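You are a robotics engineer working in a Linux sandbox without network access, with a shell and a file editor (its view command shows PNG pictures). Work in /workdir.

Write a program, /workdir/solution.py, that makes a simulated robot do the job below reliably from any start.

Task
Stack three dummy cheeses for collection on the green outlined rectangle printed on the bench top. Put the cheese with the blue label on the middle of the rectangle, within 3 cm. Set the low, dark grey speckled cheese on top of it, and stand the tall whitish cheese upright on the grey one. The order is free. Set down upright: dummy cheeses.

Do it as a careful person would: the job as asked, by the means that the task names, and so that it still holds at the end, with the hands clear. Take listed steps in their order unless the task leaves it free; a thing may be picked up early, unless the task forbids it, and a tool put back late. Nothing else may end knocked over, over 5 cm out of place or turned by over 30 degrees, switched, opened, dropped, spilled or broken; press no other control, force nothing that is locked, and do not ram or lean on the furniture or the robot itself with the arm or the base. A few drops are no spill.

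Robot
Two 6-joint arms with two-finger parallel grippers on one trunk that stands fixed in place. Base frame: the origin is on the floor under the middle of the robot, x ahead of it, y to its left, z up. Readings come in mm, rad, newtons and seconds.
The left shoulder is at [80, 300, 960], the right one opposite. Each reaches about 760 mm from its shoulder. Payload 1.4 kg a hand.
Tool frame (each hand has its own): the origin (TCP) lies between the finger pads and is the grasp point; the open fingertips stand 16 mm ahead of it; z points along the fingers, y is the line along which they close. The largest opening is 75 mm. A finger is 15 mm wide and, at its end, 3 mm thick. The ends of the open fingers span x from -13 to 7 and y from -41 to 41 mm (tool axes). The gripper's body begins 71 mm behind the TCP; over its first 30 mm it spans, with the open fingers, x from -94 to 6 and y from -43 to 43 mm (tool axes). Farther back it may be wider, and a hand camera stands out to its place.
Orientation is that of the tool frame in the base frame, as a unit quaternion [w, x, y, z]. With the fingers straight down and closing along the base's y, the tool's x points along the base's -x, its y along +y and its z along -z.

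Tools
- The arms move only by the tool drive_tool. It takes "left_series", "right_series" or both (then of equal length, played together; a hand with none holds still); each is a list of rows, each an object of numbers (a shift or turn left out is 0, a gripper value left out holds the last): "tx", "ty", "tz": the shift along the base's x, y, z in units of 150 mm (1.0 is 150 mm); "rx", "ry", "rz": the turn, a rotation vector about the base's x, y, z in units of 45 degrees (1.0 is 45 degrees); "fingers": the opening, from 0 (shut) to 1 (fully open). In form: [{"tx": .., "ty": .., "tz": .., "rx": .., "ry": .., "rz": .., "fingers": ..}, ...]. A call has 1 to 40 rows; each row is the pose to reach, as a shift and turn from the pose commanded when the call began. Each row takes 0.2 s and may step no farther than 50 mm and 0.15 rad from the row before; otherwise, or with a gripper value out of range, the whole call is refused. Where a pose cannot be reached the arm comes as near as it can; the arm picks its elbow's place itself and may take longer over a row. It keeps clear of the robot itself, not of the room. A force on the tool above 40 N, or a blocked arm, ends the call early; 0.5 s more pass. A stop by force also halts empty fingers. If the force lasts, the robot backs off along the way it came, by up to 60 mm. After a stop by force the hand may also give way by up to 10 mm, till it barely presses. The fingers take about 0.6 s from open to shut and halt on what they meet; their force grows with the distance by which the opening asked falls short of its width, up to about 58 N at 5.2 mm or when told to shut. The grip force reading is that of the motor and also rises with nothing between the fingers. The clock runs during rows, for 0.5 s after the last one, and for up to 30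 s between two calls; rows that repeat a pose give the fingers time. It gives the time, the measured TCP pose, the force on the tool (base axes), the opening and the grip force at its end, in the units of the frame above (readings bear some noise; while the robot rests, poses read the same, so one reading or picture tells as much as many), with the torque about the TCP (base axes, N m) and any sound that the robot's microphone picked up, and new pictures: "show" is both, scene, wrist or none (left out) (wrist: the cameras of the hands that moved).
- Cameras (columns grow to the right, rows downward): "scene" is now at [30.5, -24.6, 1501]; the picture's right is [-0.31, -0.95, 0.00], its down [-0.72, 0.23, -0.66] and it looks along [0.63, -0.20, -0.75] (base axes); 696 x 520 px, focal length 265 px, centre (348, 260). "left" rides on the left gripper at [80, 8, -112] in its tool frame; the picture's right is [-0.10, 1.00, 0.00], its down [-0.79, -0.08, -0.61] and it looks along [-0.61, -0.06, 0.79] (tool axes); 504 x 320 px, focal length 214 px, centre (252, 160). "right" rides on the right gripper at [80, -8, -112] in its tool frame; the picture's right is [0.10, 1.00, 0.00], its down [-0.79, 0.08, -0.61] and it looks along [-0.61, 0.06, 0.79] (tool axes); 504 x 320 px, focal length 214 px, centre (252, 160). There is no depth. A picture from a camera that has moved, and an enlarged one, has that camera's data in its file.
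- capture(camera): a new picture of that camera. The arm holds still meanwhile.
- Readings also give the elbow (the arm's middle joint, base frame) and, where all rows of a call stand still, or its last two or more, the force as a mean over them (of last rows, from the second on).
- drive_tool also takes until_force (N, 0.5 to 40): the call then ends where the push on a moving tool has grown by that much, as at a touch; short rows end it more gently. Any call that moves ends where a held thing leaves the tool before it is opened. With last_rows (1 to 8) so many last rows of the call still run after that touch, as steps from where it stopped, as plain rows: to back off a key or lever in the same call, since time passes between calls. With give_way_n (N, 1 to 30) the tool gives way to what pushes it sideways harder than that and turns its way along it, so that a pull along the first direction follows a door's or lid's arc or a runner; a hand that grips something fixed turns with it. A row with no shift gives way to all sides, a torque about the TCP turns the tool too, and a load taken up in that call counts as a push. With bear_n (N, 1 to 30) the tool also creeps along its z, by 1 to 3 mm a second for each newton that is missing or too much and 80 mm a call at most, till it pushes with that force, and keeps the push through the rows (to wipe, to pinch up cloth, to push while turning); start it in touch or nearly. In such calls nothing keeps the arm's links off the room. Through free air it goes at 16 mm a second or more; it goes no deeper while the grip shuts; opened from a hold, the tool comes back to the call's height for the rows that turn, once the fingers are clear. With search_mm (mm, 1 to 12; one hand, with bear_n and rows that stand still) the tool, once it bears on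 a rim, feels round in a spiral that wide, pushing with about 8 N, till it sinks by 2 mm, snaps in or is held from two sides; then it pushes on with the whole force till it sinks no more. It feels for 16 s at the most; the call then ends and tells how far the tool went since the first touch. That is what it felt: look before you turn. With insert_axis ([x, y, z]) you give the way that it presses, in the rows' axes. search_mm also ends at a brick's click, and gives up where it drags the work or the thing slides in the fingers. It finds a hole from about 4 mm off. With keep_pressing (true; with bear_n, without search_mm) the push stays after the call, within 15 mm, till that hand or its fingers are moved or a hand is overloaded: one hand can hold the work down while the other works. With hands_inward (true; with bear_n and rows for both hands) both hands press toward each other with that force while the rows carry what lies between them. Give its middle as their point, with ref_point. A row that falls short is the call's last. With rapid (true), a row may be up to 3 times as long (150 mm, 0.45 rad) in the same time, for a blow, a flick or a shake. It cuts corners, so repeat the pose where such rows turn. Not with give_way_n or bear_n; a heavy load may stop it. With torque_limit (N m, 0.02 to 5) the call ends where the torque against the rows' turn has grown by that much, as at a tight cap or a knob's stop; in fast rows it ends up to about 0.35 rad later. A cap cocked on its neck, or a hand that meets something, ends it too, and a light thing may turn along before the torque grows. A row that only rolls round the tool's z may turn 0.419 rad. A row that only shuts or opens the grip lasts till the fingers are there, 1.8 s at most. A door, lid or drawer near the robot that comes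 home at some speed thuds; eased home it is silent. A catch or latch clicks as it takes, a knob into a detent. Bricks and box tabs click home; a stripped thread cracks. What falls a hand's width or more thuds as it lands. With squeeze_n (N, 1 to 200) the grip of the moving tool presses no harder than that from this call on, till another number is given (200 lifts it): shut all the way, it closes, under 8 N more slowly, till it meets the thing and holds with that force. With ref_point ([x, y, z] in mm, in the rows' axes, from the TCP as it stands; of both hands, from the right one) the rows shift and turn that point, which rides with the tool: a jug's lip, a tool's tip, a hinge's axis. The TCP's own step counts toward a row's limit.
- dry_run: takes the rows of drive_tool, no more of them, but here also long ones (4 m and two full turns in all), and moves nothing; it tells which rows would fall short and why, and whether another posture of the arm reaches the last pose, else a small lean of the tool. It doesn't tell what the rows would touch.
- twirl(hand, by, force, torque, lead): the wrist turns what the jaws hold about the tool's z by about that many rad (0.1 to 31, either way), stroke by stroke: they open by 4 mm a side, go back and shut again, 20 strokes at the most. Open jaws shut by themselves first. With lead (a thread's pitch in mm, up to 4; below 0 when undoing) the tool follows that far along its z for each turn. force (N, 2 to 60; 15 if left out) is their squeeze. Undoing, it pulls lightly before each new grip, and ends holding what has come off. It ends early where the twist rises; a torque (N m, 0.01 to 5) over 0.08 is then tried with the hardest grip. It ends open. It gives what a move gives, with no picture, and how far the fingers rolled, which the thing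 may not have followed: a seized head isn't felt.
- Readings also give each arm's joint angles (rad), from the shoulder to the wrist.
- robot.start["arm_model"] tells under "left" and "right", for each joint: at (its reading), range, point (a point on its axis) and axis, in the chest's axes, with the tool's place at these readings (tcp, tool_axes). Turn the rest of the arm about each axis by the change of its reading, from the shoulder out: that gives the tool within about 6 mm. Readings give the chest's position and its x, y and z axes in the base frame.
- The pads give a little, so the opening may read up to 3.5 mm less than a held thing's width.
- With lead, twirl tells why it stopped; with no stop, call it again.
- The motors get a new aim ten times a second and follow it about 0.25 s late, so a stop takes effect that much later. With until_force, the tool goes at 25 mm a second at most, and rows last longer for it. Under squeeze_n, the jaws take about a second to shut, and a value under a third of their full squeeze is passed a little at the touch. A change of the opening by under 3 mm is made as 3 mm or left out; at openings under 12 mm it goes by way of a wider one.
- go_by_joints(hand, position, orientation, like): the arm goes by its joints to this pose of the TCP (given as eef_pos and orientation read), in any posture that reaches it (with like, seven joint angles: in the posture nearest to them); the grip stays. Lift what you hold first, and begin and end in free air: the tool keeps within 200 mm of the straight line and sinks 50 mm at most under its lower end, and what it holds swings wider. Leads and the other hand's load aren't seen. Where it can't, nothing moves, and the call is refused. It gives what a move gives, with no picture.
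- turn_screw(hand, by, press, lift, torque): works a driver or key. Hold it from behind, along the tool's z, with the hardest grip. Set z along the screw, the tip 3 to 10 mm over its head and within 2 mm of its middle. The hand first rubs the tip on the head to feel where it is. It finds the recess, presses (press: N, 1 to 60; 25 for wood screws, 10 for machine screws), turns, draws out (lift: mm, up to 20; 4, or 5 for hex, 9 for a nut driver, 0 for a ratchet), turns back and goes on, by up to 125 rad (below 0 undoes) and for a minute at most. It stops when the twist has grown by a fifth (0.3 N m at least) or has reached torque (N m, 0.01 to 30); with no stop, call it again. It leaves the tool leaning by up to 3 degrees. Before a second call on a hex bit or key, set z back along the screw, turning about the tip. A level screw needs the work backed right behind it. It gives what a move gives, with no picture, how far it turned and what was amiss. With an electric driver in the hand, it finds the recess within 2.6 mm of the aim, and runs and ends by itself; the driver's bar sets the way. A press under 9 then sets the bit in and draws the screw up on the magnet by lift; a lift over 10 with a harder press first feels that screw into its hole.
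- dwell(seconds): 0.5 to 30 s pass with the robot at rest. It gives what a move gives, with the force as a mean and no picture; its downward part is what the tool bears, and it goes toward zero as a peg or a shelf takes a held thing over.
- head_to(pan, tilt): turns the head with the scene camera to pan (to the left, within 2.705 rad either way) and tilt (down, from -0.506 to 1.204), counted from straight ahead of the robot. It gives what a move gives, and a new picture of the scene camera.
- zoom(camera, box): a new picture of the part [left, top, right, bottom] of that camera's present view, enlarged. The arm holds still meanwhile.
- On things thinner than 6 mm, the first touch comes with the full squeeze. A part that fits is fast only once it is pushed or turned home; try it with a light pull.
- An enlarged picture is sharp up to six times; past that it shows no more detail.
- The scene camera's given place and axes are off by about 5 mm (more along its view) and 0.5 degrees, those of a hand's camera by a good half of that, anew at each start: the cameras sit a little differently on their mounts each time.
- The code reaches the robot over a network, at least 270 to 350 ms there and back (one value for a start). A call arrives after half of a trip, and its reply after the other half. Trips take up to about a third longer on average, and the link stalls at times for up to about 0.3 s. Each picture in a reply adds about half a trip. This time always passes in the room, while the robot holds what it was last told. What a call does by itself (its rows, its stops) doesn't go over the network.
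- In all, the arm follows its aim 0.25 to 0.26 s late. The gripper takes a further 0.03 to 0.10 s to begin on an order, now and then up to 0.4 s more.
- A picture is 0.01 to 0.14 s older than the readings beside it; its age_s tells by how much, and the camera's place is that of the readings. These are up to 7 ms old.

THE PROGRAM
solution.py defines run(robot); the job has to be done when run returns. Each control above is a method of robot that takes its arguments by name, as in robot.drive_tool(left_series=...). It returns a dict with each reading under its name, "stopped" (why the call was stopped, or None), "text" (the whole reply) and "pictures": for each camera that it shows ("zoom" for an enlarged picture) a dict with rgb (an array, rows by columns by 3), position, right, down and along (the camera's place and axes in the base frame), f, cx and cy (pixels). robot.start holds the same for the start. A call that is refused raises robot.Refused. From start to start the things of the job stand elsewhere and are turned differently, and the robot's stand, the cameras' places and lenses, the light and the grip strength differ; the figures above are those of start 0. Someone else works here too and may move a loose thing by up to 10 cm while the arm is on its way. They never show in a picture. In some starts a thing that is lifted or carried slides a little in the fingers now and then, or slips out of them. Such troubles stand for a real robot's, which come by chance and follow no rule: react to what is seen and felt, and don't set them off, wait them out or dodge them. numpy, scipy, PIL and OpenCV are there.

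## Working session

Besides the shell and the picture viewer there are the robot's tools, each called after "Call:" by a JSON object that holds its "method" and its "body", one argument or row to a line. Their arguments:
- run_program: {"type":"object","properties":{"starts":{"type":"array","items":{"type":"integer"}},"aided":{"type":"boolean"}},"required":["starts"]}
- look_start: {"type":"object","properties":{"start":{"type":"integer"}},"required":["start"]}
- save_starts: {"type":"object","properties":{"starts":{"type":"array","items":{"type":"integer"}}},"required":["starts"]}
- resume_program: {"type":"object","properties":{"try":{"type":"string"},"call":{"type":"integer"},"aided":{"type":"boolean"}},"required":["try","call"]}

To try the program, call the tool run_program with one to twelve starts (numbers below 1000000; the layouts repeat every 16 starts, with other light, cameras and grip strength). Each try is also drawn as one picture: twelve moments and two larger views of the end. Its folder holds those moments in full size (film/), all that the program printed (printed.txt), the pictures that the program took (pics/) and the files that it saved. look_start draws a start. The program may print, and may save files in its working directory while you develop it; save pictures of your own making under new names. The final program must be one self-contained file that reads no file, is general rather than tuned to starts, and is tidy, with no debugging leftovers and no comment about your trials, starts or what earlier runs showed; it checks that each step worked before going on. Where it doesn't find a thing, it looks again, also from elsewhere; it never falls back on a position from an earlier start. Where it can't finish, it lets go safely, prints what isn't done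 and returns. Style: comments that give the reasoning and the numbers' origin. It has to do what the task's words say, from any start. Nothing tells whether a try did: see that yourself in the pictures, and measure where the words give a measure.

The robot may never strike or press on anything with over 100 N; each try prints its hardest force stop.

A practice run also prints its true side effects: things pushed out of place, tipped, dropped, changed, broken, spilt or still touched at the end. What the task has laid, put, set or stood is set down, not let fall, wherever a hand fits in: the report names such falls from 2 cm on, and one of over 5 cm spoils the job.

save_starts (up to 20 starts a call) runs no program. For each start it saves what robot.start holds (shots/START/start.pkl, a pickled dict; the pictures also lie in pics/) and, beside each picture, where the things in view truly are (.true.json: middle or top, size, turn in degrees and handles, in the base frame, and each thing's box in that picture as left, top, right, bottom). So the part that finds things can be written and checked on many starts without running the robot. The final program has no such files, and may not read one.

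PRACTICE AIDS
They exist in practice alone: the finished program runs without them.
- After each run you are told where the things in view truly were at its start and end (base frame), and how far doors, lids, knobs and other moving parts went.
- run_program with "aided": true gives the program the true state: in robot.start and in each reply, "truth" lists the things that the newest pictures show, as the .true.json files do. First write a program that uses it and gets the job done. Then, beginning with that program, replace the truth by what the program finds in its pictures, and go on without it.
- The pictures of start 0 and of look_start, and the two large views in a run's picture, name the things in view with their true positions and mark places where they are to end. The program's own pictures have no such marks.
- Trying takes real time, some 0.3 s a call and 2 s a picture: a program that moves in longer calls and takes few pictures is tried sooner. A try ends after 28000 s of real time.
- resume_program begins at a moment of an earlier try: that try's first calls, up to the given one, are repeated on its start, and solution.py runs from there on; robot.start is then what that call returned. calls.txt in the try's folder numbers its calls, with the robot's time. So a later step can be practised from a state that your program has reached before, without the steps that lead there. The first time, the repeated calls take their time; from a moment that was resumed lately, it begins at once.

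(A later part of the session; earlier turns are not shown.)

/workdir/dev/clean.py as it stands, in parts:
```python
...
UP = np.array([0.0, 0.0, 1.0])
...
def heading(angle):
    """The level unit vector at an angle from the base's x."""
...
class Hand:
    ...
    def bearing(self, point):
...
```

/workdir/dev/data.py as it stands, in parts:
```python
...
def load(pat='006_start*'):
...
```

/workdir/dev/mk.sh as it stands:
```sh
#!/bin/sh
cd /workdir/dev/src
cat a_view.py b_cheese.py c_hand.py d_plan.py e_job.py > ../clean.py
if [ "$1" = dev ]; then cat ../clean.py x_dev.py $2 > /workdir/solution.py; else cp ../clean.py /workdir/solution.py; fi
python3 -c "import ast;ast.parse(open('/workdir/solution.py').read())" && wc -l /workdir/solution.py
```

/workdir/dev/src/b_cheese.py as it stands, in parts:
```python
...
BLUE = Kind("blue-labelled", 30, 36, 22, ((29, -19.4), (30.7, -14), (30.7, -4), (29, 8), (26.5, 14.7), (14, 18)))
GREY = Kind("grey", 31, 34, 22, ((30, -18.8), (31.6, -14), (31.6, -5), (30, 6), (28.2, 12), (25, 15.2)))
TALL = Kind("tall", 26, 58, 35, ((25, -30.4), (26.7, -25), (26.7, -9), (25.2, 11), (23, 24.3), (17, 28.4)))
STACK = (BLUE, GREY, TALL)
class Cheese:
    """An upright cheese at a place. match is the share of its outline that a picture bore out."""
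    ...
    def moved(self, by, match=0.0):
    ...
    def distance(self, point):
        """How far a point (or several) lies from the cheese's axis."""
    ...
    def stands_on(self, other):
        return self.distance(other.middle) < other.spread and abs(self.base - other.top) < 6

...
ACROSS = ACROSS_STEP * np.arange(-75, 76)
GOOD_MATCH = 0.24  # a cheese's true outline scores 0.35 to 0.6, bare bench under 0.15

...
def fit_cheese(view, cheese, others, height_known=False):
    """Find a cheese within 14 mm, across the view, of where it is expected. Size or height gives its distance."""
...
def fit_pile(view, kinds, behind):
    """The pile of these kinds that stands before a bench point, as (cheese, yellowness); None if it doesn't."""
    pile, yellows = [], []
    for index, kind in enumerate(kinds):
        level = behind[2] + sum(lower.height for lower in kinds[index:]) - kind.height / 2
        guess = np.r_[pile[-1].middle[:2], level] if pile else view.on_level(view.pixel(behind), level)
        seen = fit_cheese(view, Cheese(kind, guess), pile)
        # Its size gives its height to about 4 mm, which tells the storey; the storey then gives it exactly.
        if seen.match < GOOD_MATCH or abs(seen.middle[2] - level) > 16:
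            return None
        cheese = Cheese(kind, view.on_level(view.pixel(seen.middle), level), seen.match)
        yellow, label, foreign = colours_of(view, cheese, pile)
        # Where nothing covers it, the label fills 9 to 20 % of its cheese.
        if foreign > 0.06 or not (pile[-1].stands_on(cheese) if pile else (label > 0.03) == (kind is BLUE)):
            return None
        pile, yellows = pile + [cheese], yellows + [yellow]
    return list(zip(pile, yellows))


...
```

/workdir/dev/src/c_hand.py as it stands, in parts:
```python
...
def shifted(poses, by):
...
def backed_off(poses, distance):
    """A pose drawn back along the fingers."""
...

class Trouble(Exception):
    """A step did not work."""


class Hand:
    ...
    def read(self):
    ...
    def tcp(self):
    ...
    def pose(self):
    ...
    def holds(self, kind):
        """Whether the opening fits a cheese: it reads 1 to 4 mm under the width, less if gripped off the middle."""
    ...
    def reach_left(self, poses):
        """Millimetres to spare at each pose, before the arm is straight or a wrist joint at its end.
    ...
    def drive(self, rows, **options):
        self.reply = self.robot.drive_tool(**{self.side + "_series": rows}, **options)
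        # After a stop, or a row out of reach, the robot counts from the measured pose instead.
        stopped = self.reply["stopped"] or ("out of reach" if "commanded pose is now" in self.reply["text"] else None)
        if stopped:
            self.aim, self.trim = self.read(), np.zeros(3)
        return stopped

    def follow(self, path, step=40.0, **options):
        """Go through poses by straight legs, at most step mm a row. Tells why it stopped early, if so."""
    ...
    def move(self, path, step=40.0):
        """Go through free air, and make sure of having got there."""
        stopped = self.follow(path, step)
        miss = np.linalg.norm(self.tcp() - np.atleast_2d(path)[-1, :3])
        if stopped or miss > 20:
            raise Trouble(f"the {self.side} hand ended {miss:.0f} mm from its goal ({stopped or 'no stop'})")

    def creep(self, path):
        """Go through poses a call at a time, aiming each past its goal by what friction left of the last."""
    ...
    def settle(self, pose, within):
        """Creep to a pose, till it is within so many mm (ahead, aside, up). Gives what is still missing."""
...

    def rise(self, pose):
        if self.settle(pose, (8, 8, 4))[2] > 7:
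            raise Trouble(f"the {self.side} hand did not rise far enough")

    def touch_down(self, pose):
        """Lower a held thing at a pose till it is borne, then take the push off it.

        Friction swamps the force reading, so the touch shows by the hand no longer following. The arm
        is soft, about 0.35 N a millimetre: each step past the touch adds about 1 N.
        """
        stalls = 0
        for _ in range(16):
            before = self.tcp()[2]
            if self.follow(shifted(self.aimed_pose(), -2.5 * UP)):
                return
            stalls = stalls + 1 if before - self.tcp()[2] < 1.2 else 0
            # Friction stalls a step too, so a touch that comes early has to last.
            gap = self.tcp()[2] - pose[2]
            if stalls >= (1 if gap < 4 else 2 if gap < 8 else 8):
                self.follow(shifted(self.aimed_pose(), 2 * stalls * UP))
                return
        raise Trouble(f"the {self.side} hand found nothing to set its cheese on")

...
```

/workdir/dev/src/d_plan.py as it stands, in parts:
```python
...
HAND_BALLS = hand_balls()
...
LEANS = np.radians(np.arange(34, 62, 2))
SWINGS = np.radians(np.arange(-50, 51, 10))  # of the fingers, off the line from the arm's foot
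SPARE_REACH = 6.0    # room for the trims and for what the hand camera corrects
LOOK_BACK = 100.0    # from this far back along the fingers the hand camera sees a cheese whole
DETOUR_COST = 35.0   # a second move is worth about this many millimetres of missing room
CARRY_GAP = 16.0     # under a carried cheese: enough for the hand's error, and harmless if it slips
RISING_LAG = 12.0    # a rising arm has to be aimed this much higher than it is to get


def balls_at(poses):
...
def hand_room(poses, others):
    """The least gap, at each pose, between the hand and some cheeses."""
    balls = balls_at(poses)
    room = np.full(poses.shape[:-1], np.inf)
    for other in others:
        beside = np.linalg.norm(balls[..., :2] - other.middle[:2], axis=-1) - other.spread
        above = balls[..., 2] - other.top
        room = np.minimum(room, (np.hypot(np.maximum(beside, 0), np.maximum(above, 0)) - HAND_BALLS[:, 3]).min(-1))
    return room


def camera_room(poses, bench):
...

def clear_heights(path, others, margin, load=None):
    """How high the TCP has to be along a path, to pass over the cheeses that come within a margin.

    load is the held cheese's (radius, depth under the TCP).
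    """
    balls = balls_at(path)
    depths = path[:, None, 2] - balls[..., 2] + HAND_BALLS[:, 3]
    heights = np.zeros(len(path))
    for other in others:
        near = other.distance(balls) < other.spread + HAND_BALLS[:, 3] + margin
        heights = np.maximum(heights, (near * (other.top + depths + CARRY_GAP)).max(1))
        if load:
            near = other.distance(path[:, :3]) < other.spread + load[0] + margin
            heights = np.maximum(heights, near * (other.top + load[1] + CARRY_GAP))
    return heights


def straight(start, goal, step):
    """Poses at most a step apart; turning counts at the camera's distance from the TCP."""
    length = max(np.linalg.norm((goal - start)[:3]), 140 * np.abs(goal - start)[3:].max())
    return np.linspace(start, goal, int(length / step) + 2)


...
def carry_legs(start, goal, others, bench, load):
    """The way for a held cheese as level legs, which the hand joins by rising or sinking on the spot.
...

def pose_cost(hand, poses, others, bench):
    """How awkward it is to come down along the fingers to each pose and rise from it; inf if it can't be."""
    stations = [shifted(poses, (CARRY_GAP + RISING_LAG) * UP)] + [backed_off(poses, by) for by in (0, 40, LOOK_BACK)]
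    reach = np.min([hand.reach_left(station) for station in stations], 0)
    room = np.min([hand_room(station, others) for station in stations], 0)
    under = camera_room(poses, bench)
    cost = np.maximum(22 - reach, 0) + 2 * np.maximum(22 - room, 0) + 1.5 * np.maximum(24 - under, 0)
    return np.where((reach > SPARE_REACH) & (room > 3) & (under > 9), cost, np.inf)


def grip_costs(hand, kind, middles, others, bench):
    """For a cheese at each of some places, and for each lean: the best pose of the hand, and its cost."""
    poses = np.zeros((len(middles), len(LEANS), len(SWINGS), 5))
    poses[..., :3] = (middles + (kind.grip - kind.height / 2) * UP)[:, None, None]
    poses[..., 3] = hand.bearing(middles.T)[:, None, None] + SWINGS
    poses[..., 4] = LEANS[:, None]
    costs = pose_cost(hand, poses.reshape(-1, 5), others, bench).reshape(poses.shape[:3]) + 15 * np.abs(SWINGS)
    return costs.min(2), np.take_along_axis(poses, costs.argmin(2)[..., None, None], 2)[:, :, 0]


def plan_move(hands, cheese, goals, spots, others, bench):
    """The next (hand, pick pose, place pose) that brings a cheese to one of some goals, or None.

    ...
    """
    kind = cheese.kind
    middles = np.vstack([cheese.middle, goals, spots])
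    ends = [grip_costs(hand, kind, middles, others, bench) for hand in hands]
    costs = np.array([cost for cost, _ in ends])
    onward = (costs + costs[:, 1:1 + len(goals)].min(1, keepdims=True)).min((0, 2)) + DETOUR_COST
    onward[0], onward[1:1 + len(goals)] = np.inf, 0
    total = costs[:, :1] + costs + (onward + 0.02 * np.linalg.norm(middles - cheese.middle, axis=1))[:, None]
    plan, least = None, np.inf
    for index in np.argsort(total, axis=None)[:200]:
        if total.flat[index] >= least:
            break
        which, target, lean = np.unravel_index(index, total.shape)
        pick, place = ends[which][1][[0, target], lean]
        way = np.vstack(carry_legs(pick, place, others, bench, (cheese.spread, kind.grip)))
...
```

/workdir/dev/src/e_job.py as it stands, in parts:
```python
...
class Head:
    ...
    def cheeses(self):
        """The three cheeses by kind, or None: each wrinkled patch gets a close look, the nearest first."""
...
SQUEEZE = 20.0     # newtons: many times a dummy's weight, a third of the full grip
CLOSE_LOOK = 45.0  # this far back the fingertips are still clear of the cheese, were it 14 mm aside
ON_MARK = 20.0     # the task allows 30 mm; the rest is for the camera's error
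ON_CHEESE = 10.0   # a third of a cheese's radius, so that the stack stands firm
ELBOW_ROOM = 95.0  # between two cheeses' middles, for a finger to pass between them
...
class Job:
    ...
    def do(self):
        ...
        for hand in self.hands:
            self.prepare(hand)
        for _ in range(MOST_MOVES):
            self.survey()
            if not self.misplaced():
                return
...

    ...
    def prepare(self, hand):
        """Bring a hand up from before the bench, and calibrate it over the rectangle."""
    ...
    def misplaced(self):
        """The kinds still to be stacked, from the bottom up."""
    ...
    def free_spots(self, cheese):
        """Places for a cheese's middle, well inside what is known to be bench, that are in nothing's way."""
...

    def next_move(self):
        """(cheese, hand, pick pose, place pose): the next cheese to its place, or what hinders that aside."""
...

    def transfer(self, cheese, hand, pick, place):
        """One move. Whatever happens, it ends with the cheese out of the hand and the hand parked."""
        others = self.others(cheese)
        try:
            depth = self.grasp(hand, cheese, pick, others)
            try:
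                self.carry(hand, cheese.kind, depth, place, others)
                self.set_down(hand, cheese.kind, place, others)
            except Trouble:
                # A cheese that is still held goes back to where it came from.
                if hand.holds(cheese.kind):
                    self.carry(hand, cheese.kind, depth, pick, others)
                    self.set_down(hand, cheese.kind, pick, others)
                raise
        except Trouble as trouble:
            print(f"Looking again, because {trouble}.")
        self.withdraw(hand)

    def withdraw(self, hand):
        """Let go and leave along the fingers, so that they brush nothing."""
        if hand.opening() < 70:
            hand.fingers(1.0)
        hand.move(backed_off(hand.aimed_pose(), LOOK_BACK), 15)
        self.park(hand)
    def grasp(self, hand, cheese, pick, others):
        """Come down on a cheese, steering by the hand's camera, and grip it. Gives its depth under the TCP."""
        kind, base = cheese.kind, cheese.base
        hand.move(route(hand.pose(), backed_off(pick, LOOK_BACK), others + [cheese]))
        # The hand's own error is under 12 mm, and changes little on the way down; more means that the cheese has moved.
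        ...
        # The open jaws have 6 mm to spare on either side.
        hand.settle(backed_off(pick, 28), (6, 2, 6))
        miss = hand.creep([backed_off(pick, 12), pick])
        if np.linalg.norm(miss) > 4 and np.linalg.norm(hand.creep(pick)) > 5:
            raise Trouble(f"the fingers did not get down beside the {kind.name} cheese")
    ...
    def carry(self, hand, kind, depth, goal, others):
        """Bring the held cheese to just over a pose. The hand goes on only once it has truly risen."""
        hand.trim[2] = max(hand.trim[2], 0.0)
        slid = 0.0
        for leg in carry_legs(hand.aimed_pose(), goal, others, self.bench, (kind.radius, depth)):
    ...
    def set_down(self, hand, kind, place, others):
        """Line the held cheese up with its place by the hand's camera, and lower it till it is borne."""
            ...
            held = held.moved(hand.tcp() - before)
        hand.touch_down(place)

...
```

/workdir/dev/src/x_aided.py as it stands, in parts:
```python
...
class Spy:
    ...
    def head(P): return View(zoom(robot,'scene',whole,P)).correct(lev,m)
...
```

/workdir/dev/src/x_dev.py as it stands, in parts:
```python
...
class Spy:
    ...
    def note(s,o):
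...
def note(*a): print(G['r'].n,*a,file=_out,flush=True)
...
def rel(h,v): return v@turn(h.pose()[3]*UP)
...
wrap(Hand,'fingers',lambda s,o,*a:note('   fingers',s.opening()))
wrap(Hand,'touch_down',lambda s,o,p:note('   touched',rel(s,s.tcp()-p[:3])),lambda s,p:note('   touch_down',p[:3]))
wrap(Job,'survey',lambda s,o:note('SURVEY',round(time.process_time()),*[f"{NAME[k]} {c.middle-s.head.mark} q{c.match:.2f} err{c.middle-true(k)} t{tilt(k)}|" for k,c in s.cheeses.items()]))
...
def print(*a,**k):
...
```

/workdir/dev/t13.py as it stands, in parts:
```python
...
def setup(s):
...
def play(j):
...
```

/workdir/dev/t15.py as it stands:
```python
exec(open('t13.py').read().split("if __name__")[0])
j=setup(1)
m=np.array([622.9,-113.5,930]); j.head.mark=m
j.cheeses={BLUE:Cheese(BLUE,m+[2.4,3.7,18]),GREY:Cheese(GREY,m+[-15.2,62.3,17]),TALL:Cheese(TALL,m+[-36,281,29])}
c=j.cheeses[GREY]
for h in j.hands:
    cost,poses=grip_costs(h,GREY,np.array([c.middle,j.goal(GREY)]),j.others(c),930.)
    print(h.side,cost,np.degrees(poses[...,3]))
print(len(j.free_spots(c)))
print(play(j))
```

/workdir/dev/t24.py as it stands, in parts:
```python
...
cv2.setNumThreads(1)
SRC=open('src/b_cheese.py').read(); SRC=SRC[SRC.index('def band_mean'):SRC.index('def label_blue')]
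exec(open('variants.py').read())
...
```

```bash
cd /workdir/dev; python3 - <<'E'
def edit(f,*pairs):
    s=open(f).read()
    for a,b in pairs:
        assert s.count(a)==1,(f,a)
        s=s.replace(a,b)
    open(f,'w').write(s)
open('ed.py','w').write('''def edit(f,*pairs):
    s=open(f).read()
    for a,b in pairs:
        assert s.count(a)==1,(f,a)
        s=s.replace(a,b)
    open(f,'w').write(s)
''')
edit('src/b_cheese.py',
('GOOD_MATCH = 0.24  # a cheese\'s true outline scores 0.35 to 0.6, bare bench under 0.15','GOOD_MATCH = 0.22  # a cheese\'s true outline scores 0.3 to 0.6, bare bench under 0.2'),
('''        seen = fit_cheese(view, Cheese(kind, guess), pile)
        # Its size gives its height to about 4 mm, which tells the storey; the storey then gives it exactly.
        if seen.match < GOOD_MATCH or abs(seen.middle[2] - level) > 16:
''','''        seen = fit_cheese(view, Cheese(kind, guess), pile, height_known=True)
        if seen.match < GOOD_MATCH:
'''))
edit('src/c_hand.py',
('''    def rise(self, pose):
        if self.settle(pose, (8, 8, 4))[2] > 7:
            raise Trouble(f"the {self.side} hand did not rise far enough")
''','''    def rise(self, pose):
        """Get at least as high as a pose, aimed so that the hand stays about that high on a level way."""
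        for lag in RISING_LAG * np.array([1.0, 1.5, 2.0]):
            self.trim[2] = lag
            self.move(pose, 15)
            if self.tcp()[2] > pose[2] - 5:
                return
        raise Trouble(f"the {self.side} hand did not rise far enough")
'''),
('''class Trouble(Exception):''','''# Friction holds a loaded hand anywhere from 0 to 20 mm under its aim, and that changes on the way.
RISING_LAG = 12.0


class Trouble(Exception):'''))
edit('src/d_plan.py',
('RISING_LAG = 12.0    # a rising arm has to be aimed this much higher than it is to get\n',
 'LEAST_ROOM = 3.0     # between the open hand and a cheese that it is not to touch\n'
 'MOST_NUDGE = 14.0    # a finger\'s thickness and the jaws\' spare width: enough to part cheeses that touch\n'),
('np.arange(-50, 51, 10)','np.arange(-60, 61, 10)'),
('''    """The least gap, at each pose, between the hand and some cheeses."""''','''    """The least gap, at each pose, between the hand and some cheeses; below 0, how far they overlap."""'''),
('''        room = np.minimum(room, (np.hypot(np.maximum(beside, 0), np.maximum(above, 0)) - HAND_BALLS[:, 3]).min(-1))
    return room
''','''        gaps = np.where((beside > 0) & (above > 0), np.hypot(beside, above), np.maximum(beside, above))
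        room = np.minimum(room, (gaps - HAND_BALLS[:, 3]).min(-1))
    return room


def run_up(poses, others):
    """Where the last stretch to a grip begins: back along the fingers, with their tips just clear of the cheese.

    Where a neighbour leaves no room, it lies back on the level, so that a finger nudges the
    neighbour aside instead of coming down on it.
    """
    tight = hand_room(poses, others)[..., None] < LEAST_ROOM
    return np.where(tight, shifted(poses, -45 * heading(poses[..., 3])), backed_off(poses, 28))
'''),
('''def pose_cost(hand, poses, others, bench):
    """How awkward it is to come down along the fingers to each pose and rise from it; inf if it can't be."""
    stations = [shifted(poses, (CARRY_GAP + RISING_LAG) * UP)] + [backed_off(poses, by) for by in (0, 40, LOOK_BACK)]
    reach = np.min([hand.reach_left(station) for station in stations], 0)
    room = np.min([hand_room(station, others) for station in stations], 0)
    under = camera_room(poses, bench)
    cost = np.maximum(22 - reach, 0) + 2 * np.maximum(22 - room, 0) + 1.5 * np.maximum(24 - under, 0)
    return np.where((reach > SPARE_REACH) & (room > 3) & (under > 9), cost, np.inf)


def grip_costs(hand, kind, middles, others, bench):
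''','''def pose_cost(hand, poses, others, bench, least_room):
    """How awkward it is to come down along the fingers to each pose and rise from it; inf if it can't be."""
    way_in = [backed_off(poses, LOOK_BACK), backed_off(poses, CLOSE_LOOK), run_up(poses, others)]
    lifted = shifted(poses, (CARRY_GAP + RISING_LAG) * UP)
    reach = np.min([hand.reach_left(station) for station in way_in + [poses, lifted]], 0)
    # A nudge could topple the tall cheese.
    clear = np.min([hand_room(station, others) for station in way_in]
                   + [hand_room(poses, [other for other in others if other.kind is TALL])], 0)
    room = np.minimum(clear, hand_room(poses, others))
    under = camera_room(poses, bench)
    cost = (np.maximum(22 - reach, 0) + 2 * np.maximum(22 - room, 0) + 1.5 * np.maximum(24 - under, 0)
            + 2 * DETOUR_COST * (room < LEAST_ROOM))
    return np.where((reach > SPARE_REACH) & (clear > LEAST_ROOM) & (room > least_room) & (under > 9), cost, np.inf)


def grip_costs(hand, kind, middles, others, bench, least_room):
'''),
('''    costs = pose_cost(hand, poses.reshape(-1, 5), others, bench).reshape(poses.shape[:3]) + 15 * np.abs(SWINGS)
''','''    costs = pose_cost(hand, poses.reshape(-1, 5), others, bench, least_room).reshape(poses.shape[:3])
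    costs += 15 * np.abs(SWINGS)
'''),
('''    kind = cheese.kind
    middles = np.vstack([cheese.middle, goals, spots])
    ends = [grip_costs(hand, kind, middles, others, bench) for hand in hands]
    costs = np.array([cost for cost, _ in ends])
    onward = (costs + costs[:, 1:1 + len(goals)].min(1, keepdims=True)).min((0, 2)) + DETOUR_COST
    onward[0], onward[1:1 + len(goals)] = np.inf, 0
    total = costs[:, :1] + costs + (onward + 0.02 * np.linalg.norm(middles - cheese.middle, axis=1))[:, None]
''','''    def grips(middles, least_room):
        """Costs and poses by hand, place and lean."""
        return map(np.array, zip(*(grip_costs(hand, kind, middles, others, bench, least_room) for hand in hands)))

    kind, targets = cheese.kind, np.vstack([goals, spots])
    pick_costs, picks = grips(cheese.middle[None], -MOST_NUDGE)
    costs, places = grips(targets, LEAST_ROOM)
    onward = (costs + costs[:, :len(goals)].min(1, keepdims=True)).min((0, 2)) + DETOUR_COST
    onward[:len(goals)] = 0
    total = pick_costs + costs + (onward + 0.02 * cheese.distance(targets))[:, None]
'''),
('pick, place = ends[which][1][[0, target], lean]','pick, place = picks[which, 0, lean], places[which, target, lean]'),
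('DETOUR_COST = 35.0 ','CLOSE_LOOK = 45.0    # this far back the fingertips are still clear of the cheese, were it 14 mm aside\nDETOUR_COST = 35.0 '))
edit('src/e_job.py',
('CLOSE_LOOK = 45.0  # this far back the fingertips are still clear of the cheese, were it 14 mm aside\n',''),
('''        hand.settle(backed_off(pick, 28), (6, 2, 6))
        miss = hand.creep([backed_off(pick, 12), pick])
''','''        hand.settle(pick + last_stretch, (6, 2, 6))
        miss = hand.creep([pick + 0.4 * last_stretch, pick])
'''),
('''        kind, base = cheese.kind, cheese.base
''','''        kind, base, last_stretch = cheese.kind, cheese.base, run_up(pick, others) - pick
'''),
('''        hand.trim[2] = max(hand.trim[2], 0.0)
''',''))
s=open('src/e_job.py').read()
a=s.index('    def next_move'); b=s.index('    def transfer')
s=s[:a]+'''    def plan(self, cheese, goal=None, without=None):
        """A move, as plan_move gives it, to a goal or else to any free spot; as if one other cheese were gone."""
        spots = self.free_spots(cheese)
        goals = spots if goal is None else goal[None]
        others = [other for other in self.others(cheese) if other is not without]
        if len(goals) == 0 or any(other.stands_on(cheese) for other in others):
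            return None
        return plan_move([hand for hand in self.hands if hand.calibrated], cheese, goals, spots, others, self.bench)

    def next_move(self):
        """(cheese, hand, pick pose, place pose): the next cheese to its place, or what hinders that aside."""
        due, *later = (self.cheeses[kind] for kind in self.misplaced())
        goal = self.goal(due.kind)
        hindering = [other for other in later if min(other.distance(goal), 2 * other.distance(due.middle)) < ELBOW_ROOM - 15]
        if not hindering:
            if plan := self.plan(due, goal):
                return due, *plan
            hindering = [other for other in later if self.plan(due, goal, without=other)]
        for other in hindering:
            if plan := self.plan(other):
                return other, *plan
        raise Trouble(f"no hand can bring the {due.kind.name} cheese to its place")

'''+s[b:]
s=s.replace('''            self.prepare(hand)
''','''            self.prepare(hand)
        if not any(hand.calibrated for hand in self.hands):
            raise Trouble("neither hand's camera found the rectangle")
''')
open('src/e_job.py','w').write(s)
E
./mk.sh dev; export OMP_NUM_THREADS=1 OPENBLAS_NUM_THREADS=1; python3 t13.py; sed -i 's/,930\.)/,930.,-14)/' t15.py; python3 t15.py
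```

```text
1197 /workdir/solution.py
0 True ['br l40 16x135', 'gr l46 16x60,52x120', 'tr l52 16x125,17x5,86x140'] 1.3
1 True ['br l46 16x105', 'gr l46 16x80,52x120', 'tl l52 16x130', 'tr l52 16x45,86x140'] 1.8
2 True ['br l46 16x160', 'gr l46 16x80,52x120', 'tr l52 16x155,86x135'] 1.5
3 True ['br l42 16x145', 'gr l46 16x60,52x115', 'tr l52 16x155,86x135'] 1.4
4 True ['bl l48 16x20,27x120,16x45', 'gr l46 16x85,52x115', 'tl l58 16x190,86x115'] 1.5
5 True ['bl l48 27x135,16x10', 'gr l46 16x60,52x120', 'tl l58 16x155,86x115'] 1.4
6 True ['br l34 16x85', 'gr l46 16x65,52x115', 'tr l52 16x135,86x135'] 1.2
7 True ['bl l48 16x135', 'br l44 16x80', 'gr l46 16x60,52x120', 'tl l44 16x125', 'tr l52 16x45,86x140'] 2.6
8 True ['bl l48 16x140', 'gr l46 16x85,52x115', 'tl l58 16x185,86x115'] 1.5
9 True ['br l40 16x125', 'gr l46 16x55,52x120', 'tr l52 16x135,86x135'] 1.4
10 True ['bl l48 27x140,16x25', 'gr l46 16x70,52x115', 'tl l58 16x155,86x115'] 1.3
11 True ['br l48 16x165', 'gr l46 16x60,52x120', 'tr l58 16x155,86x140'] 1.4
12 True ['br l46 16x160', 'gr l46 16x65,52x120', 'tr l52 16x160,86x135'] 1.5
13 True ['br l42 16x140', 'gr l46 16x95,52x120', 'tr l54 16x150,86x140'] 1.6
14 True ['br l34 16x150', 'gr l46 16x80,52x105', 'tl l52 16x150,86x125'] 1.4
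15 True ['br l46 16x120', 'gr l46 16x85,52x120', 'tl l38 16x90', 'tr l52 16x75,86x135'] 1.8
right [[ inf  inf  inf  inf  inf  inf  inf  inf  inf 173.  inf  inf  inf  inf]
 [ inf  inf  inf  inf  inf  inf  29.  20.  20.  19.  19.  18.  18.  17.]] [[-36. -36. -36. -36. -36. -36. -36. -36. -36. -16. -36. -36. -36. -36.]
 [-41. -41. -41. -41. -41. -41.  19.  19.  19.  19.  19.  19.  19.  19.]]
left [[ inf  inf  inf  inf  inf  inf  inf  inf  inf 147.  inf  inf  inf  inf]
 [ inf  inf  inf  inf  inf  inf  inf  inf  inf  inf  inf  inf  inf  inf]] [[-93. -93. -93. -93. -93. -93. -93. -93. -93. -33. -93. -93. -93. -93.]
 [-96. -96. -96. -96. -96. -96. -96. -96. -96. -96. -96. -96. -96. -96.]]
28
(False, ['no hand can bring the grey cheese to its place'])
```

```bash
cd /workdir/dev; python3 - <<'E'
from ed import edit
s=open('src/d_plan.py').read()
a=s.index('def clear_heights'); b=s.index('def straight')
s=s[:a]+'''def clear_heights(path, others, margin, load=None):
    """How high the TCP has to be along a path, to pass over the cheeses that come within a margin.

    load is the held cheese's (radius, depth under the TCP).
    """
    parts, radii = balls_at(path), HAND_BALLS[:, 3]
    depths = path[:, None, 2] - parts[..., 2] + radii
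    if load:
        parts, radii = np.hstack([parts, path[:, None, :3]]), np.r_[radii, load[0]]
        depths = np.c_[depths, np.full(len(path), load[1])]
    heights = np.zeros(len(path))
    for other in others:
        gaps = other.distance(parts) - other.spread - radii
        # A cheese that is taken from beside another need not rise in order to draw away from it.
        near = gaps < (np.minimum(margin, gaps[0] - 1) if load else margin)
        heights = np.maximum(heights, (near * (other.top + depths + CARRY_GAP)).max(1))
    return heights


'''+s[b:]
open('src/d_plan.py','w').write(s)
E
./mk.sh dev; export OMP_NUM_THREADS=1 OPENBLAS_NUM_THREADS=1; python3 t15.py | tail -1
cat > t25.py <<'E'
# planner stress test
exec(open('t13.py').read().split("if __name__")[0])
from multiprocessing import Pool
import sys
def one(i):
    rng=np.random.default_rng(i); j=setup(i%16); mode=sys.argv[1]
    n=rng.integers(0,3) if mode=='move' else rng.integers(0,3)
    for k in STACK[:n]: j.cheeses[k]=Cheese(k,j.goal(k)+np.r_[rng.normal(0,2,2),0])
    ahead=heading(np.radians(-45 if i%16==14 else 0)) if i%16!=14 else max([j.head.mark_axes[:,1],-j.head.mark_axes[:,1]],key=lambda a:a[0])
    left=np.cross(UP,ahead)
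    for _ in range(1000):
        k=STACK[n] if rng.random()<.7 or mode=='slip' else STACK[rng.integers(n,3)]; c=j.cheeses[k]
        if mode=='move': p=c.middle+rng.uniform(50,100)*heading(rng.uniform(0,7))
        else:
            o=j.cheeses[BLUE] if n else j.cheeses[STACK[rng.integers(1,3)]]
            p=np.r_[o.middle[:2],c.middle[2]]+(c.spread+31+rng.uniform(0,8))*heading(np.arctan2(left[1],left[0])+(rng.uniform(-.6,1.2) if n else rng.uniform(0,7)))
        r=p-j.head.mark
        if all(o.distance(p)>o.spread+c.spread-1 for o in j.others(c)) and -95<r@ahead<(125 if mode=='move' else 45) and r@left>-95: break
    j.cheeses[k]=Cheese(k,p); j.footing.append(p)
    far=round(min(np.linalg.norm((p-h.foot)[:2]) for h in j.hands))
    st={q.name[0]:np.rint((c.middle-j.head.mark)[:2]).astype(int).tolist() for q,c in j.cheeses.items()}
    ok,out=play(j)
    return ok,i,i%16,k.name[0],far,st,[o[:6] for o in out]
if __name__=='__main__':
    R=Pool(2).map(one,range(int(sys.argv[2])))
    print(np.mean([r[0] for r in R]),np.bincount([len(r[-1]) for r in R]),'farthest ok',max(r[4] for r in R if r[0]))
    for r in R:
        if not r[0] or len(r[-1])>6: print(*r)
E
time python3 t25.py slip 160; python3 t25.py move 160
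```

```text
1199 /workdir/solution.py
(True, ['gl l52 16x65', 'gr l48 16x5,52x125', 'tl l40 16x110', 'tr l54 16x70,86x135'])
0.96875 [ 0 29 75 29 17  9  1] farthest ok 638
False 39 7 t 616 {'b': [1, 0], 'g': [-1, -2], 't': [11, 58]} ['no han']
False 71 7 t 621 {'b': [1, 0], 'g': [1, 1], 't': [15, 59]} ['no han']
False 119 7 g 642 {'b': [4, -2], 'g': [40, 56], 't': [-21, 276]} ['no han']
False 135 7 g 623 {'b': [1, 0], 'g': [18, 61], 't': [-21, 276]} ['no han']
False 143 15 t 629 {'b': [3, 0], 'g': [4, -3], 't': [26, 56]} ['no han']
0.9875 [ 0 41 54 49 12  3  0  0  0  0  1] farthest ok 649
False 35 3 b 677 {'b': [103, 168], 'g': [-81, 145], 't': [-31, 271]} ['no han']
False 127 15 g 576 {'b': [-4, 1], 'g': [-22, 196], 't': [-27, 255]} ['tl l52', 'gl l46', 'gl l46', 'gl l46', 'gl l46', 'gl l46', 'gl l46', 'gl l46', 'gl l46', 'gl l46']
real	1m24.667s
user	2m27.619s
sys	0m15.346s
```

```bash
cd /workdir/dev; cat > t26.py <<'E'
exec(open('t13.py').read().split("if __name__")[0])
def case(s,b,g,t,n):
    j=setup(s); m=j.head.mark
    j.cheeses={BLUE:Cheese(BLUE,m+[*b,18]),GREY:Cheese(GREY,m+[*g,17+36*(n>1)]),TALL:Cheese(TALL,m+[*t,29])}
    j.footing+=[c.middle for c in j.cheeses.values()]
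    print('case',s,b,g,t)
    for i in range(5):
        if not j.misplaced(): break
        try: c,h,a,b=j.next_move()
        except Trouble as e:
            c=j.cheeses[j.misplaced()[0]]
            for h in j.hands:
              for lean in (50,52,56,60):
                P=np.array([np.r_[c.middle+(c.kind.grip-c.kind.height/2)*UP,h.bearing(c.middle)+s,np.radians(lean)] for s in SWINGS])
                print(h.side,lean,'reach',h.reach_left(shifted(P,28*UP)),'room',hand_room(P,j.others(c)),hand_room(run_up(P,j.others(c)),j.others(c)),camera_room(P,930)[0].round())
            break
        print(c.kind.name,h.side,(a[:3]-m)[:2],(b[:3]-m)[:2],np.degrees(a[3:]),np.degrees(b[3:]))
        j.cheeses[c.kind]=c.moved((b-a)[:3])
np.set_printoptions(linewidth=250,formatter={'float':lambda x:f'{x:.0f}'})
case(15,[-4,1],[-22,196],[-27,255],1)
case(7,[1,0],[-1,-2],[11,58],2)
case(7,[1,0],[18,61],[-21,276],1)
E
python3 t26.py
```

```text
case 15 [-4, 1] [-22, 196] [-27, 255]
tall left [-27 255] [-60 80] [-67 52] [-34 52]
grey left [-22 196] [-60 180] [-22 46] [-25 46]
grey left [-60 180] [-20 180] [-25 46] [-24 46]
grey left [-20 180] [-60 180] [-24 46] [-25 46]
grey left [-60 180] [-20 180] [-25 46] [-24 46]
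case 7 [1, 0] [-1, -2] [11, 58]
right 50 reach [-60 -35 -13 3 15 22 24 22 15 3 -13 -35 -60] room [-16 -18 -18 -19 -23 -23 -21 -21 -14 -10 -3 7 8] [26 17 8 -1 -11 -18 -24 -33 -30 -21 -10 4 5] 31.0
right 52 reach [-56 -29 -7 11 23 30 32 30 23 11 -7 -29 -56] room [-15 -17 -17 -19 -23 -23 -22 -22 -15 -11 -4 6 7] [26 17 9 -0 -10 -18 -24 -33 -30 -21 -10 3 4] 26.0
right 56 reach [-46 -17 7 25 38 46 49 46 38 25 7 -17 -46] room [-14 -17 -17 -18 -23 -24 -24 -24 -16 -14 -5 3 3] [26 18 9 -0 -9 -18 -24 -33 -30 -21 -10 1 2] 16.0
right 60 reach [-37 -5 21 40 54 62 64 62 54 40 21 -5 -37] room [-14 -16 -16 -18 -23 -26 -26 -26 -17 -17 -7 -1 -1] [26 18 9 0 -9 -18 -25 -33 -30 -21 -10 0 1] 5.0
left 50 reach [-107 -82 -61 -45 -33 -26 -24 -26 -33 -45 -61 -82 -107] room [22 14 7 -0 -7 -13 -18 -18 -17 -21 -23 -21 -21] [41 35 28 45 38 30 22 13 4 -5 -15 -21 -28] 31.0
left 52 reach [-103 -76 -54 -37 -25 -18 -16 -18 -25 -37 -54 -76 -103] room [22 15 7 0 -7 -12 -17 -17 -17 -20 -24 -22 -22] [41 35 29 45 38 30 22 13 5 -5 -14 -21 -28] 26.0
left 56 reach [-94 -64 -41 -23 -10 -2 0 -2 -10 -23 -41 -64 -94] room [22 15 8 0 -6 -12 -16 -17 -17 -20 -24 -24 -24] [43 37 30 45 38 30 22 14 5 -4 -13 -21 -28] 16.0
left 60 reach [-84 -52 -27 -8 5 13 16 13 5 -8 -27 -52 -84] room [22 15 8 1 -6 -12 -15 -16 -17 -20 -26 -26 -26] [44 38 32 46 38 31 23 14 5 -4 -13 -21 -28] 5.0
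case 7 [1, 0] [18, 61] [-21, 276]
right 50 reach [-62 -36 -15 2 14 21 23 21 14 2 -15 -36 -62] room [-12 -12 -14 -14 -13 -12 -8 -5 0 5 13 21 15] [25 16 7 -2 -11 -17 -24 -24 -21 5 11 19 13] 18.0
right 52 reach [-57 -30 -8 9 21 29 31 29 21 9 -8 -30 -57] room [-12 -12 -14 -14 -13 -12 -9 -5 -1 4 12 20 14] [25 16 7 -2 -11 -17 -24 -24 -21 4 10 18 12] 13.0
right 56 reach [-48 -18 5 24 37 45 47 45 37 24 5 -18 -48] room [-12 -12 -13 -14 -14 -13 -10 -6 -3 2 10 18 12] [25 16 7 -2 -11 -17 -24 -23 -21 -14 8 16 10] 3.0
right 60 reach [-39 -7 19 38 52 60 63 60 52 38 19 -7 -39] room [-12 -12 -13 -15 -15 -13 -11 -7 -5 -0 8 15 9] [25 16 8 -2 -10 -18 -24 -23 -21 -15 6 14 7] -8.0
left 50 reach [-106 -81 -60 -44 -32 -25 -23 -25 -32 -44 -60 -81 -106] room [21 14 6 -1 -7 -11 -13 -12 -14 -13 -13 -9 -8] [19 11 14 21 37 29 20 11 2 -6 -15 -21 -26] 18.0
left 52 reach [-102 -75 -53 -36 -24 -17 -15 -17 -24 -36 -53 -75 -102] room [21 14 6 -1 -7 -11 -13 -12 -14 -13 -13 -9 -9] [19 10 13 21 37 29 20 12 3 -6 -15 -21 -25] 13.0
left 56 reach [-93 -64 -40 -22 -9 -1 1 -1 -9 -22 -40 -64 -93] room [21 14 7 -0 -7 -11 -12 -12 -14 -14 -14 -10 -10] [18 9 12 21 37 29 21 12 3 -6 -14 -21 -25] 3.0
left 60 reach [-83 -52 -27 -8 6 14 16 14 6 -8 -27 -52 -83] room [21 14 7 -0 -6 -11 -12 -12 -15 -15 -15 -11 -10] [17 8 11 21 37 29 21 12 3 -6 -13 -21 -24] -8.0
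```

```bash
cd /workdir/dev; python3 - <<'E'
from ed import edit
edit('src/d_plan.py',
('''        beside = np.linalg.norm(balls[..., :2] - other.middle[:2], axis=-1) - other.spread
        above = balls[..., 2] - other.top
''','''        beside = other.distance(balls) - other.spread + SHOULDER
        above = balls[..., 2] - other.top + SHOULDER
'''),
('(gaps - HAND_BALLS[:, 3]).min(-1))','(gaps - SHOULDER - HAND_BALLS[:, 3]).min(-1))'),
('LEAST_ROOM = 3.0 ','SHOULDER = 12.0      # the radius to which a cheese\'s top edge is rounded\nLEAST_ROOM = 3.0 '))
s=open('src/d_plan.py').read()
a=s.index('def plan_move')
s=s[:a]+'''def way_cost(hand, kind, pick, place, others, bench):
    """How high a cheese has to be carried, and so how far it would fall if it slipped; inf if out of reach."""
    way = np.vstack(carry_legs(pick, place, others, bench, (kind.radius, kind.grip)))
    if hand.reach_left(shifted(way, RISING_LAG * UP)).min() < SPARE_REACH / 2:
        return np.inf
    # Height that the goal itself asks for counts less.
    return np.maximum(way[:, 2, None] - CARRY_GAP - [bench + kind.grip, place[2]], 0).mean(0) @ [0.1, 0.4]


def plan_move(hands, cheese, goals, spots, others, bench):
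    """The next (hand, pick pose, place pose) that brings a cheese to one of some goals, or None.

    The lean is the same at both ends of a move, so that the cheese stays level. Where no hand can
    do both ends well with one lean, the cheese goes by way of a free spot on the bench.
    """
    middles = np.vstack([cheese.middle, goals, spots])
    ends = np.arange(1, 1 + len(goals))
    # Only picking up may nudge a neighbour.
    least_room = np.r_[-MOST_NUDGE, np.full(len(middles) - 1, LEAST_ROOM)]
    costs, poses = map(np.array, zip(*(grip_costs(hand, cheese.kind, middles, others, bench, least_room)
                                       for hand in hands)))

    def best_move(start, targets):
        """(cost, move) from one of the middles to the best of some others. Ways are slow to rate, so go by grips."""
        lengths = np.linalg.norm(middles[targets] - middles[start], axis=1)
        grips = costs[:, [start]] + costs[:, targets] + 0.02 * lengths[:, None]
        least, best = np.inf, None
        for which, target, lean in np.transpose(np.unravel_index(np.argsort(grips, axis=None)[:40], grips.shape)):
            if grips[which, target, lean] >= least:
                break
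            hand, pick, place = hands[which], poses[which, start, lean], poses[which, targets[target], lean]
            cost = grips[which, target, lean] + way_cost(hand, cheese.kind, pick, place, others, bench)
            if cost < least:
                least, best = cost, (hand, pick, place)
        return least, best

    least, best = best_move(0, ends)
    for spot in range(1 + len(goals), len(middles)):
        (there, move), (onward, _) = best_move(0, [spot]), best_move(spot, ends)
        if there + onward + DETOUR_COST < least:
            least, best = there + onward + DETOUR_COST, move
    return best
'''
open('src/d_plan.py','w').write(s)
edit('src/d_plan.py',('''    costs = pose_cost(hand, poses.reshape(-1, 5), others, bench, least_room).reshape(poses.shape[:3])
    costs += 15 * np.abs(SWINGS)
''','''    costs = pose_cost(hand, poses.reshape(-1, 5), others, bench, np.repeat(least_room, len(LEANS) * len(SWINGS)))
    costs = costs.reshape(poses.shape[:3]) + 15 * np.abs(SWINGS)
'''))
E
./mk.sh dev; export OMP_NUM_THREADS=1 OPENBLAS_NUM_THREADS=1; python3 t13.py;  time python3 t25.py slip 160; python3 t25.py move 160
```

```text
1213 /workdir/solution.py
0 True ['br l38 16x135', 'gr l46 16x60,52x120', 'tr l52 16x125,17x5,86x140'] 1.9
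1 True ['br l46 16x105', 'gr l46 16x80,52x120', 'tl l46 16x130', 'tr l52 16x45,86x140'] 2.4
2 True ['br l46 16x160', 'gr l46 16x80,52x120', 'tr l52 16x155,86x135'] 2.3
3 True ['br l44 16x145', 'gr l46 16x60,52x115', 'tr l52 16x155,86x135'] 2.1
4 True ['bl l48 16x20,27x120,16x45', 'gr l46 16x85,52x115', 'tl l58 16x190,86x115'] 2.2
5 True ['bl l48 27x135,16x10', 'gr l46 16x60,52x120', 'tl l58 16x155,86x115'] 2.0
6 True ['br l34 16x85', 'gr l46 16x65,52x115', 'tr l52 16x135,86x135'] 1.6
7 True ['bl l48 16x135', 'br l44 16x80', 'gr l46 16x60,52x120', 'tl l52 16x130', 'tr l52 16x55,86x135'] 3.3
8 True ['bl l48 16x140', 'gr l46 16x85,52x115', 'tl l58 16x185,86x115'] 2.1
9 True ['br l36 16x125', 'gr l46 16x55,52x120', 'tr l52 16x135,86x135'] 2.1
10 True ['bl l46 22x140,16x25', 'gr l46 16x70,52x115', 'tl l58 16x155,86x115'] 1.7
11 True ['br l48 16x165', 'gr l46 16x60,52x120', 'tr l58 16x155,86x140'] 1.7
12 True ['br l46 16x160', 'gr l46 16x65,52x120', 'tr l52 16x160,86x135'] 1.9
13 True ['br l40 16x140', 'gr l46 16x95,52x120', 'tr l54 16x150,86x140'] 2.1
14 True ['br l34 16x150', 'gr l46 16x80,52x105', 'tl l52 16x150,86x125'] 2.1
15 True ['br l44 16x120', 'gr l46 16x85,52x120', 'tl l52 16x90', 'tr l52 16x75,86x135'] 2.2
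0.98125 [ 0 31 71 30 18  9  1] farthest ok 642
False 39 7 t 616 {'b': [1, 0], 'g': [-1, -2], 't': [11, 58]} ['no han']
False 71 7 t 621 {'b': [1, 0], 'g': [1, 1], 't': [15, 59]} ['no han']
False 143 15 t 629 {'b': [3, 0], 'g': [4, -3], 't': [26, 56]} ['no han']
0.99375 [ 0 41 55 48 14  2] farthest ok 649
False 35 3 b 677 {'b': [103, 168], 'g': [-81, 145], 't': [-31, 271]} ['no han']
real	1m57.569s
user	3m20.107s
sys	0m17.048s
```

```bash
cd /workdir/dev; sed -i 's/\.spread/.radius/g; s/stands_on/is_over/g' src/[a-e]_*.py t13.py t25.py; python3 - <<'E'
from ed import edit
edit('src/b_cheese.py',('and abs(self.base - other.top) < 6','and self.base > other.middle[2]'))
edit('src/c_hand.py',
('''        stalls = 0
        for _ in range(16):
''','''        stalls = 0
        # Down to 35 mm past the pose: the arm's lag and the steps that show the touch.
        for _ in np.arange(self.tcp()[2], pose[2] - 35, -2.5):
'''),
('''        if stopped or miss > 20:
            raise Trouble(f"the {self.side} hand ended {miss:.0f} mm from its goal ({stopped or 'no stop'})")
''','''        if stopped:
            raise Trouble(f"a move was {stopped.split(';')[0]}")
        if miss > 20 + RISING_LAG:
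            raise Trouble(f"the {self.side} hand ended {miss:.0f} mm from its goal")
'''))
s=open('src/e_job.py').read()
a=s.index('    def transfer'); b=s.index('    def withdraw')
s=s[:a]+'''    def transfer(self, cheese, hand, pick, place):
        """One move. Even if it fails, it ends with the cheese set down and the hand parked."""
        kind, others, depth = cheese.kind, self.others(cheese), cheese.kind.grip
        try:
            depth = self.grasp(hand, cheese, pick, others)
            self.carry(hand, kind, depth, place, others)
            self.set_down(hand, kind, place, others)
        except (Trouble, self.robot.Refused) as trouble:
            print(f"Looking again, because {trouble}.")
            if hand.holds(kind):
                self.put_back(hand, kind, depth, pick, others)
        self.withdraw(hand)

    def put_back(self, hand, kind, depth, pick, others):
        """Set a held cheese down where it came from or, failing that, where it is."""
        try:
            self.carry(hand, kind, depth, pick, others)
            self.set_down(hand, kind, pick, others)
        except (Trouble, self.robot.Refused):
            if hand.holds(kind):
                hand.touch_down(self.bench + kind.grip)

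'''+s[b:]
s=s.replace("if min(other.distance(goal), 2 * other.distance(due.middle)) < ELBOW_ROOM - 15]","if other.is_over(due) or other.distance(goal) < ELBOW_ROOM - 15]")
s=s.replace("hand.touch_down(place)","hand.touch_down(place[2])")
open('src/e_job.py','w').write(s)
edit('src/c_hand.py',('''    def touch_down(self, pose):
        """Lower a held thing at a pose till it is borne, then take the push off it.
''','''    def touch_down(self, height):
        """Lower a held thing till it is borne, which is expected at some height of the TCP; then ease the push.
'''),('past the pose: the','past that: the'),('pose[2] - 35, -2.5','height - 35, -2.5'),('gap = self.tcp()[2] - pose[2]','gap = self.tcp()[2] - height'))
edit('src/x_dev.py',("lambda s,o,p:note('   touched',rel(s,s.tcp()-p[:3])),lambda s,p:note('   touch_down',p[:3]))","lambda s,o,p:note('   touched',round(s.tcp()[2]-p,1)),lambda s,p:note('   touch_down',round(p,1)))"))
E
python3 - <<'E'
import pickle
s=pickle.load(open('/workdir/shots/1/start.pkl','rb'))
open('/workdir/dev/src/x_resume.py','w').write(f'''
_run2=run
def run(robot):
    r=robot.dwell(seconds=.5)
    robot.start=dict(r,arm_model={ {k:{'point':[list(map(float,s['arm_model'][k]['point'][0]))]} for k in ('left','right')}!r})
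    _run2(robot)
''')
E
./mk.sh dev x_resume.py; grep -n "^7[6-9]\|^8[0-2]" ../runs/009_start17/calls.txt
```

```text
1226 /workdir/solution.py
76:76 130.1 s drive_tool
77:77 131.6 s drive_tool
78:78 134.2 s drive_tool
79:79 137.7 s drive_tool
80:80 138.1 s zoom
81:81 138.7 s zoom
82:82 141.2 s zoom
```

Call:
{"method": "resume_program", "body": {
  "try": "009_start17",
  "call": 80,
  "aided": true
}}

```text
start 17: the program ran to its end; ended at 526 s after 193 calls; force stops 0; side effects: none; picture: runs/014_start17/film.png
truly, at the start (base frame, mm): blue-labelled dummy cheese middle [575.0, -26.0, 948.0], turned -42.0 degrees; green pick-up mark top [615.0, -115.0, 930.0], turned -90.0 degrees; ash grey dummy cheese middle [545.0, 60.0, 947.0], turned -90.0 degrees; tall white dummy cheese middle [579.0, 165.0, 959.0], turned -109.0 degrees; top right drawer middle [679.0, 55.0, 798.0], slid to 0.0 (shut 0.0, open 380.0); second right drawer middle [679.0, 55.0, 649.0], slid to 0.0 (shut 0.0, open 380.0)
truly, at the end (base frame, mm): blue-labelled dummy cheese middle [625.0, -115.0, 948.0], turned -48.0 degrees; green pick-up mark top [615.0, -115.0, 930.0], turned -90.0 degrees; ash grey dummy cheese middle [627.0, -115.0, 983.0], turned -72.0 degrees; tall white dummy cheese middle [628.0, -115.0, 1029.0], turned -135.0 degrees; round dummy cheese middle [860.0, 185.0, 954.0], turned -90.0 degrees; top right drawer middle [679.0, 55.0, 798.0], slid to 0.0 (shut 0.0, open 380.0)
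truly, parts that move: top right drawer slides from 0 (shut) to 380 (open) mm: 0 at the start, 0 to 0 on the way, 0 at the end; second right drawer slides from 0 (shut) to 380 (open) mm: 0 at the start, 0 to 0 on the way, 0 at the end
Looking again, because the tall cheese is not where it was.
Looking again, because the grey cheese is not where it was.
Looking again, because a move was stopped in row 6 (right hand): the held thing left the tool.
Looking again, because the tall cheese is not where it was.
Looking again, because a move was stopped in row 5 (right hand): the held thing left the tool.
Looking again, because the tall cheese is not where it was.
Looking again, because the tall cheese is not where it was.
Looking again, because the tall cheese is not where it was.
Looking again, because a move was stopped in row 5 (right hand): the held thing left the tool.
```

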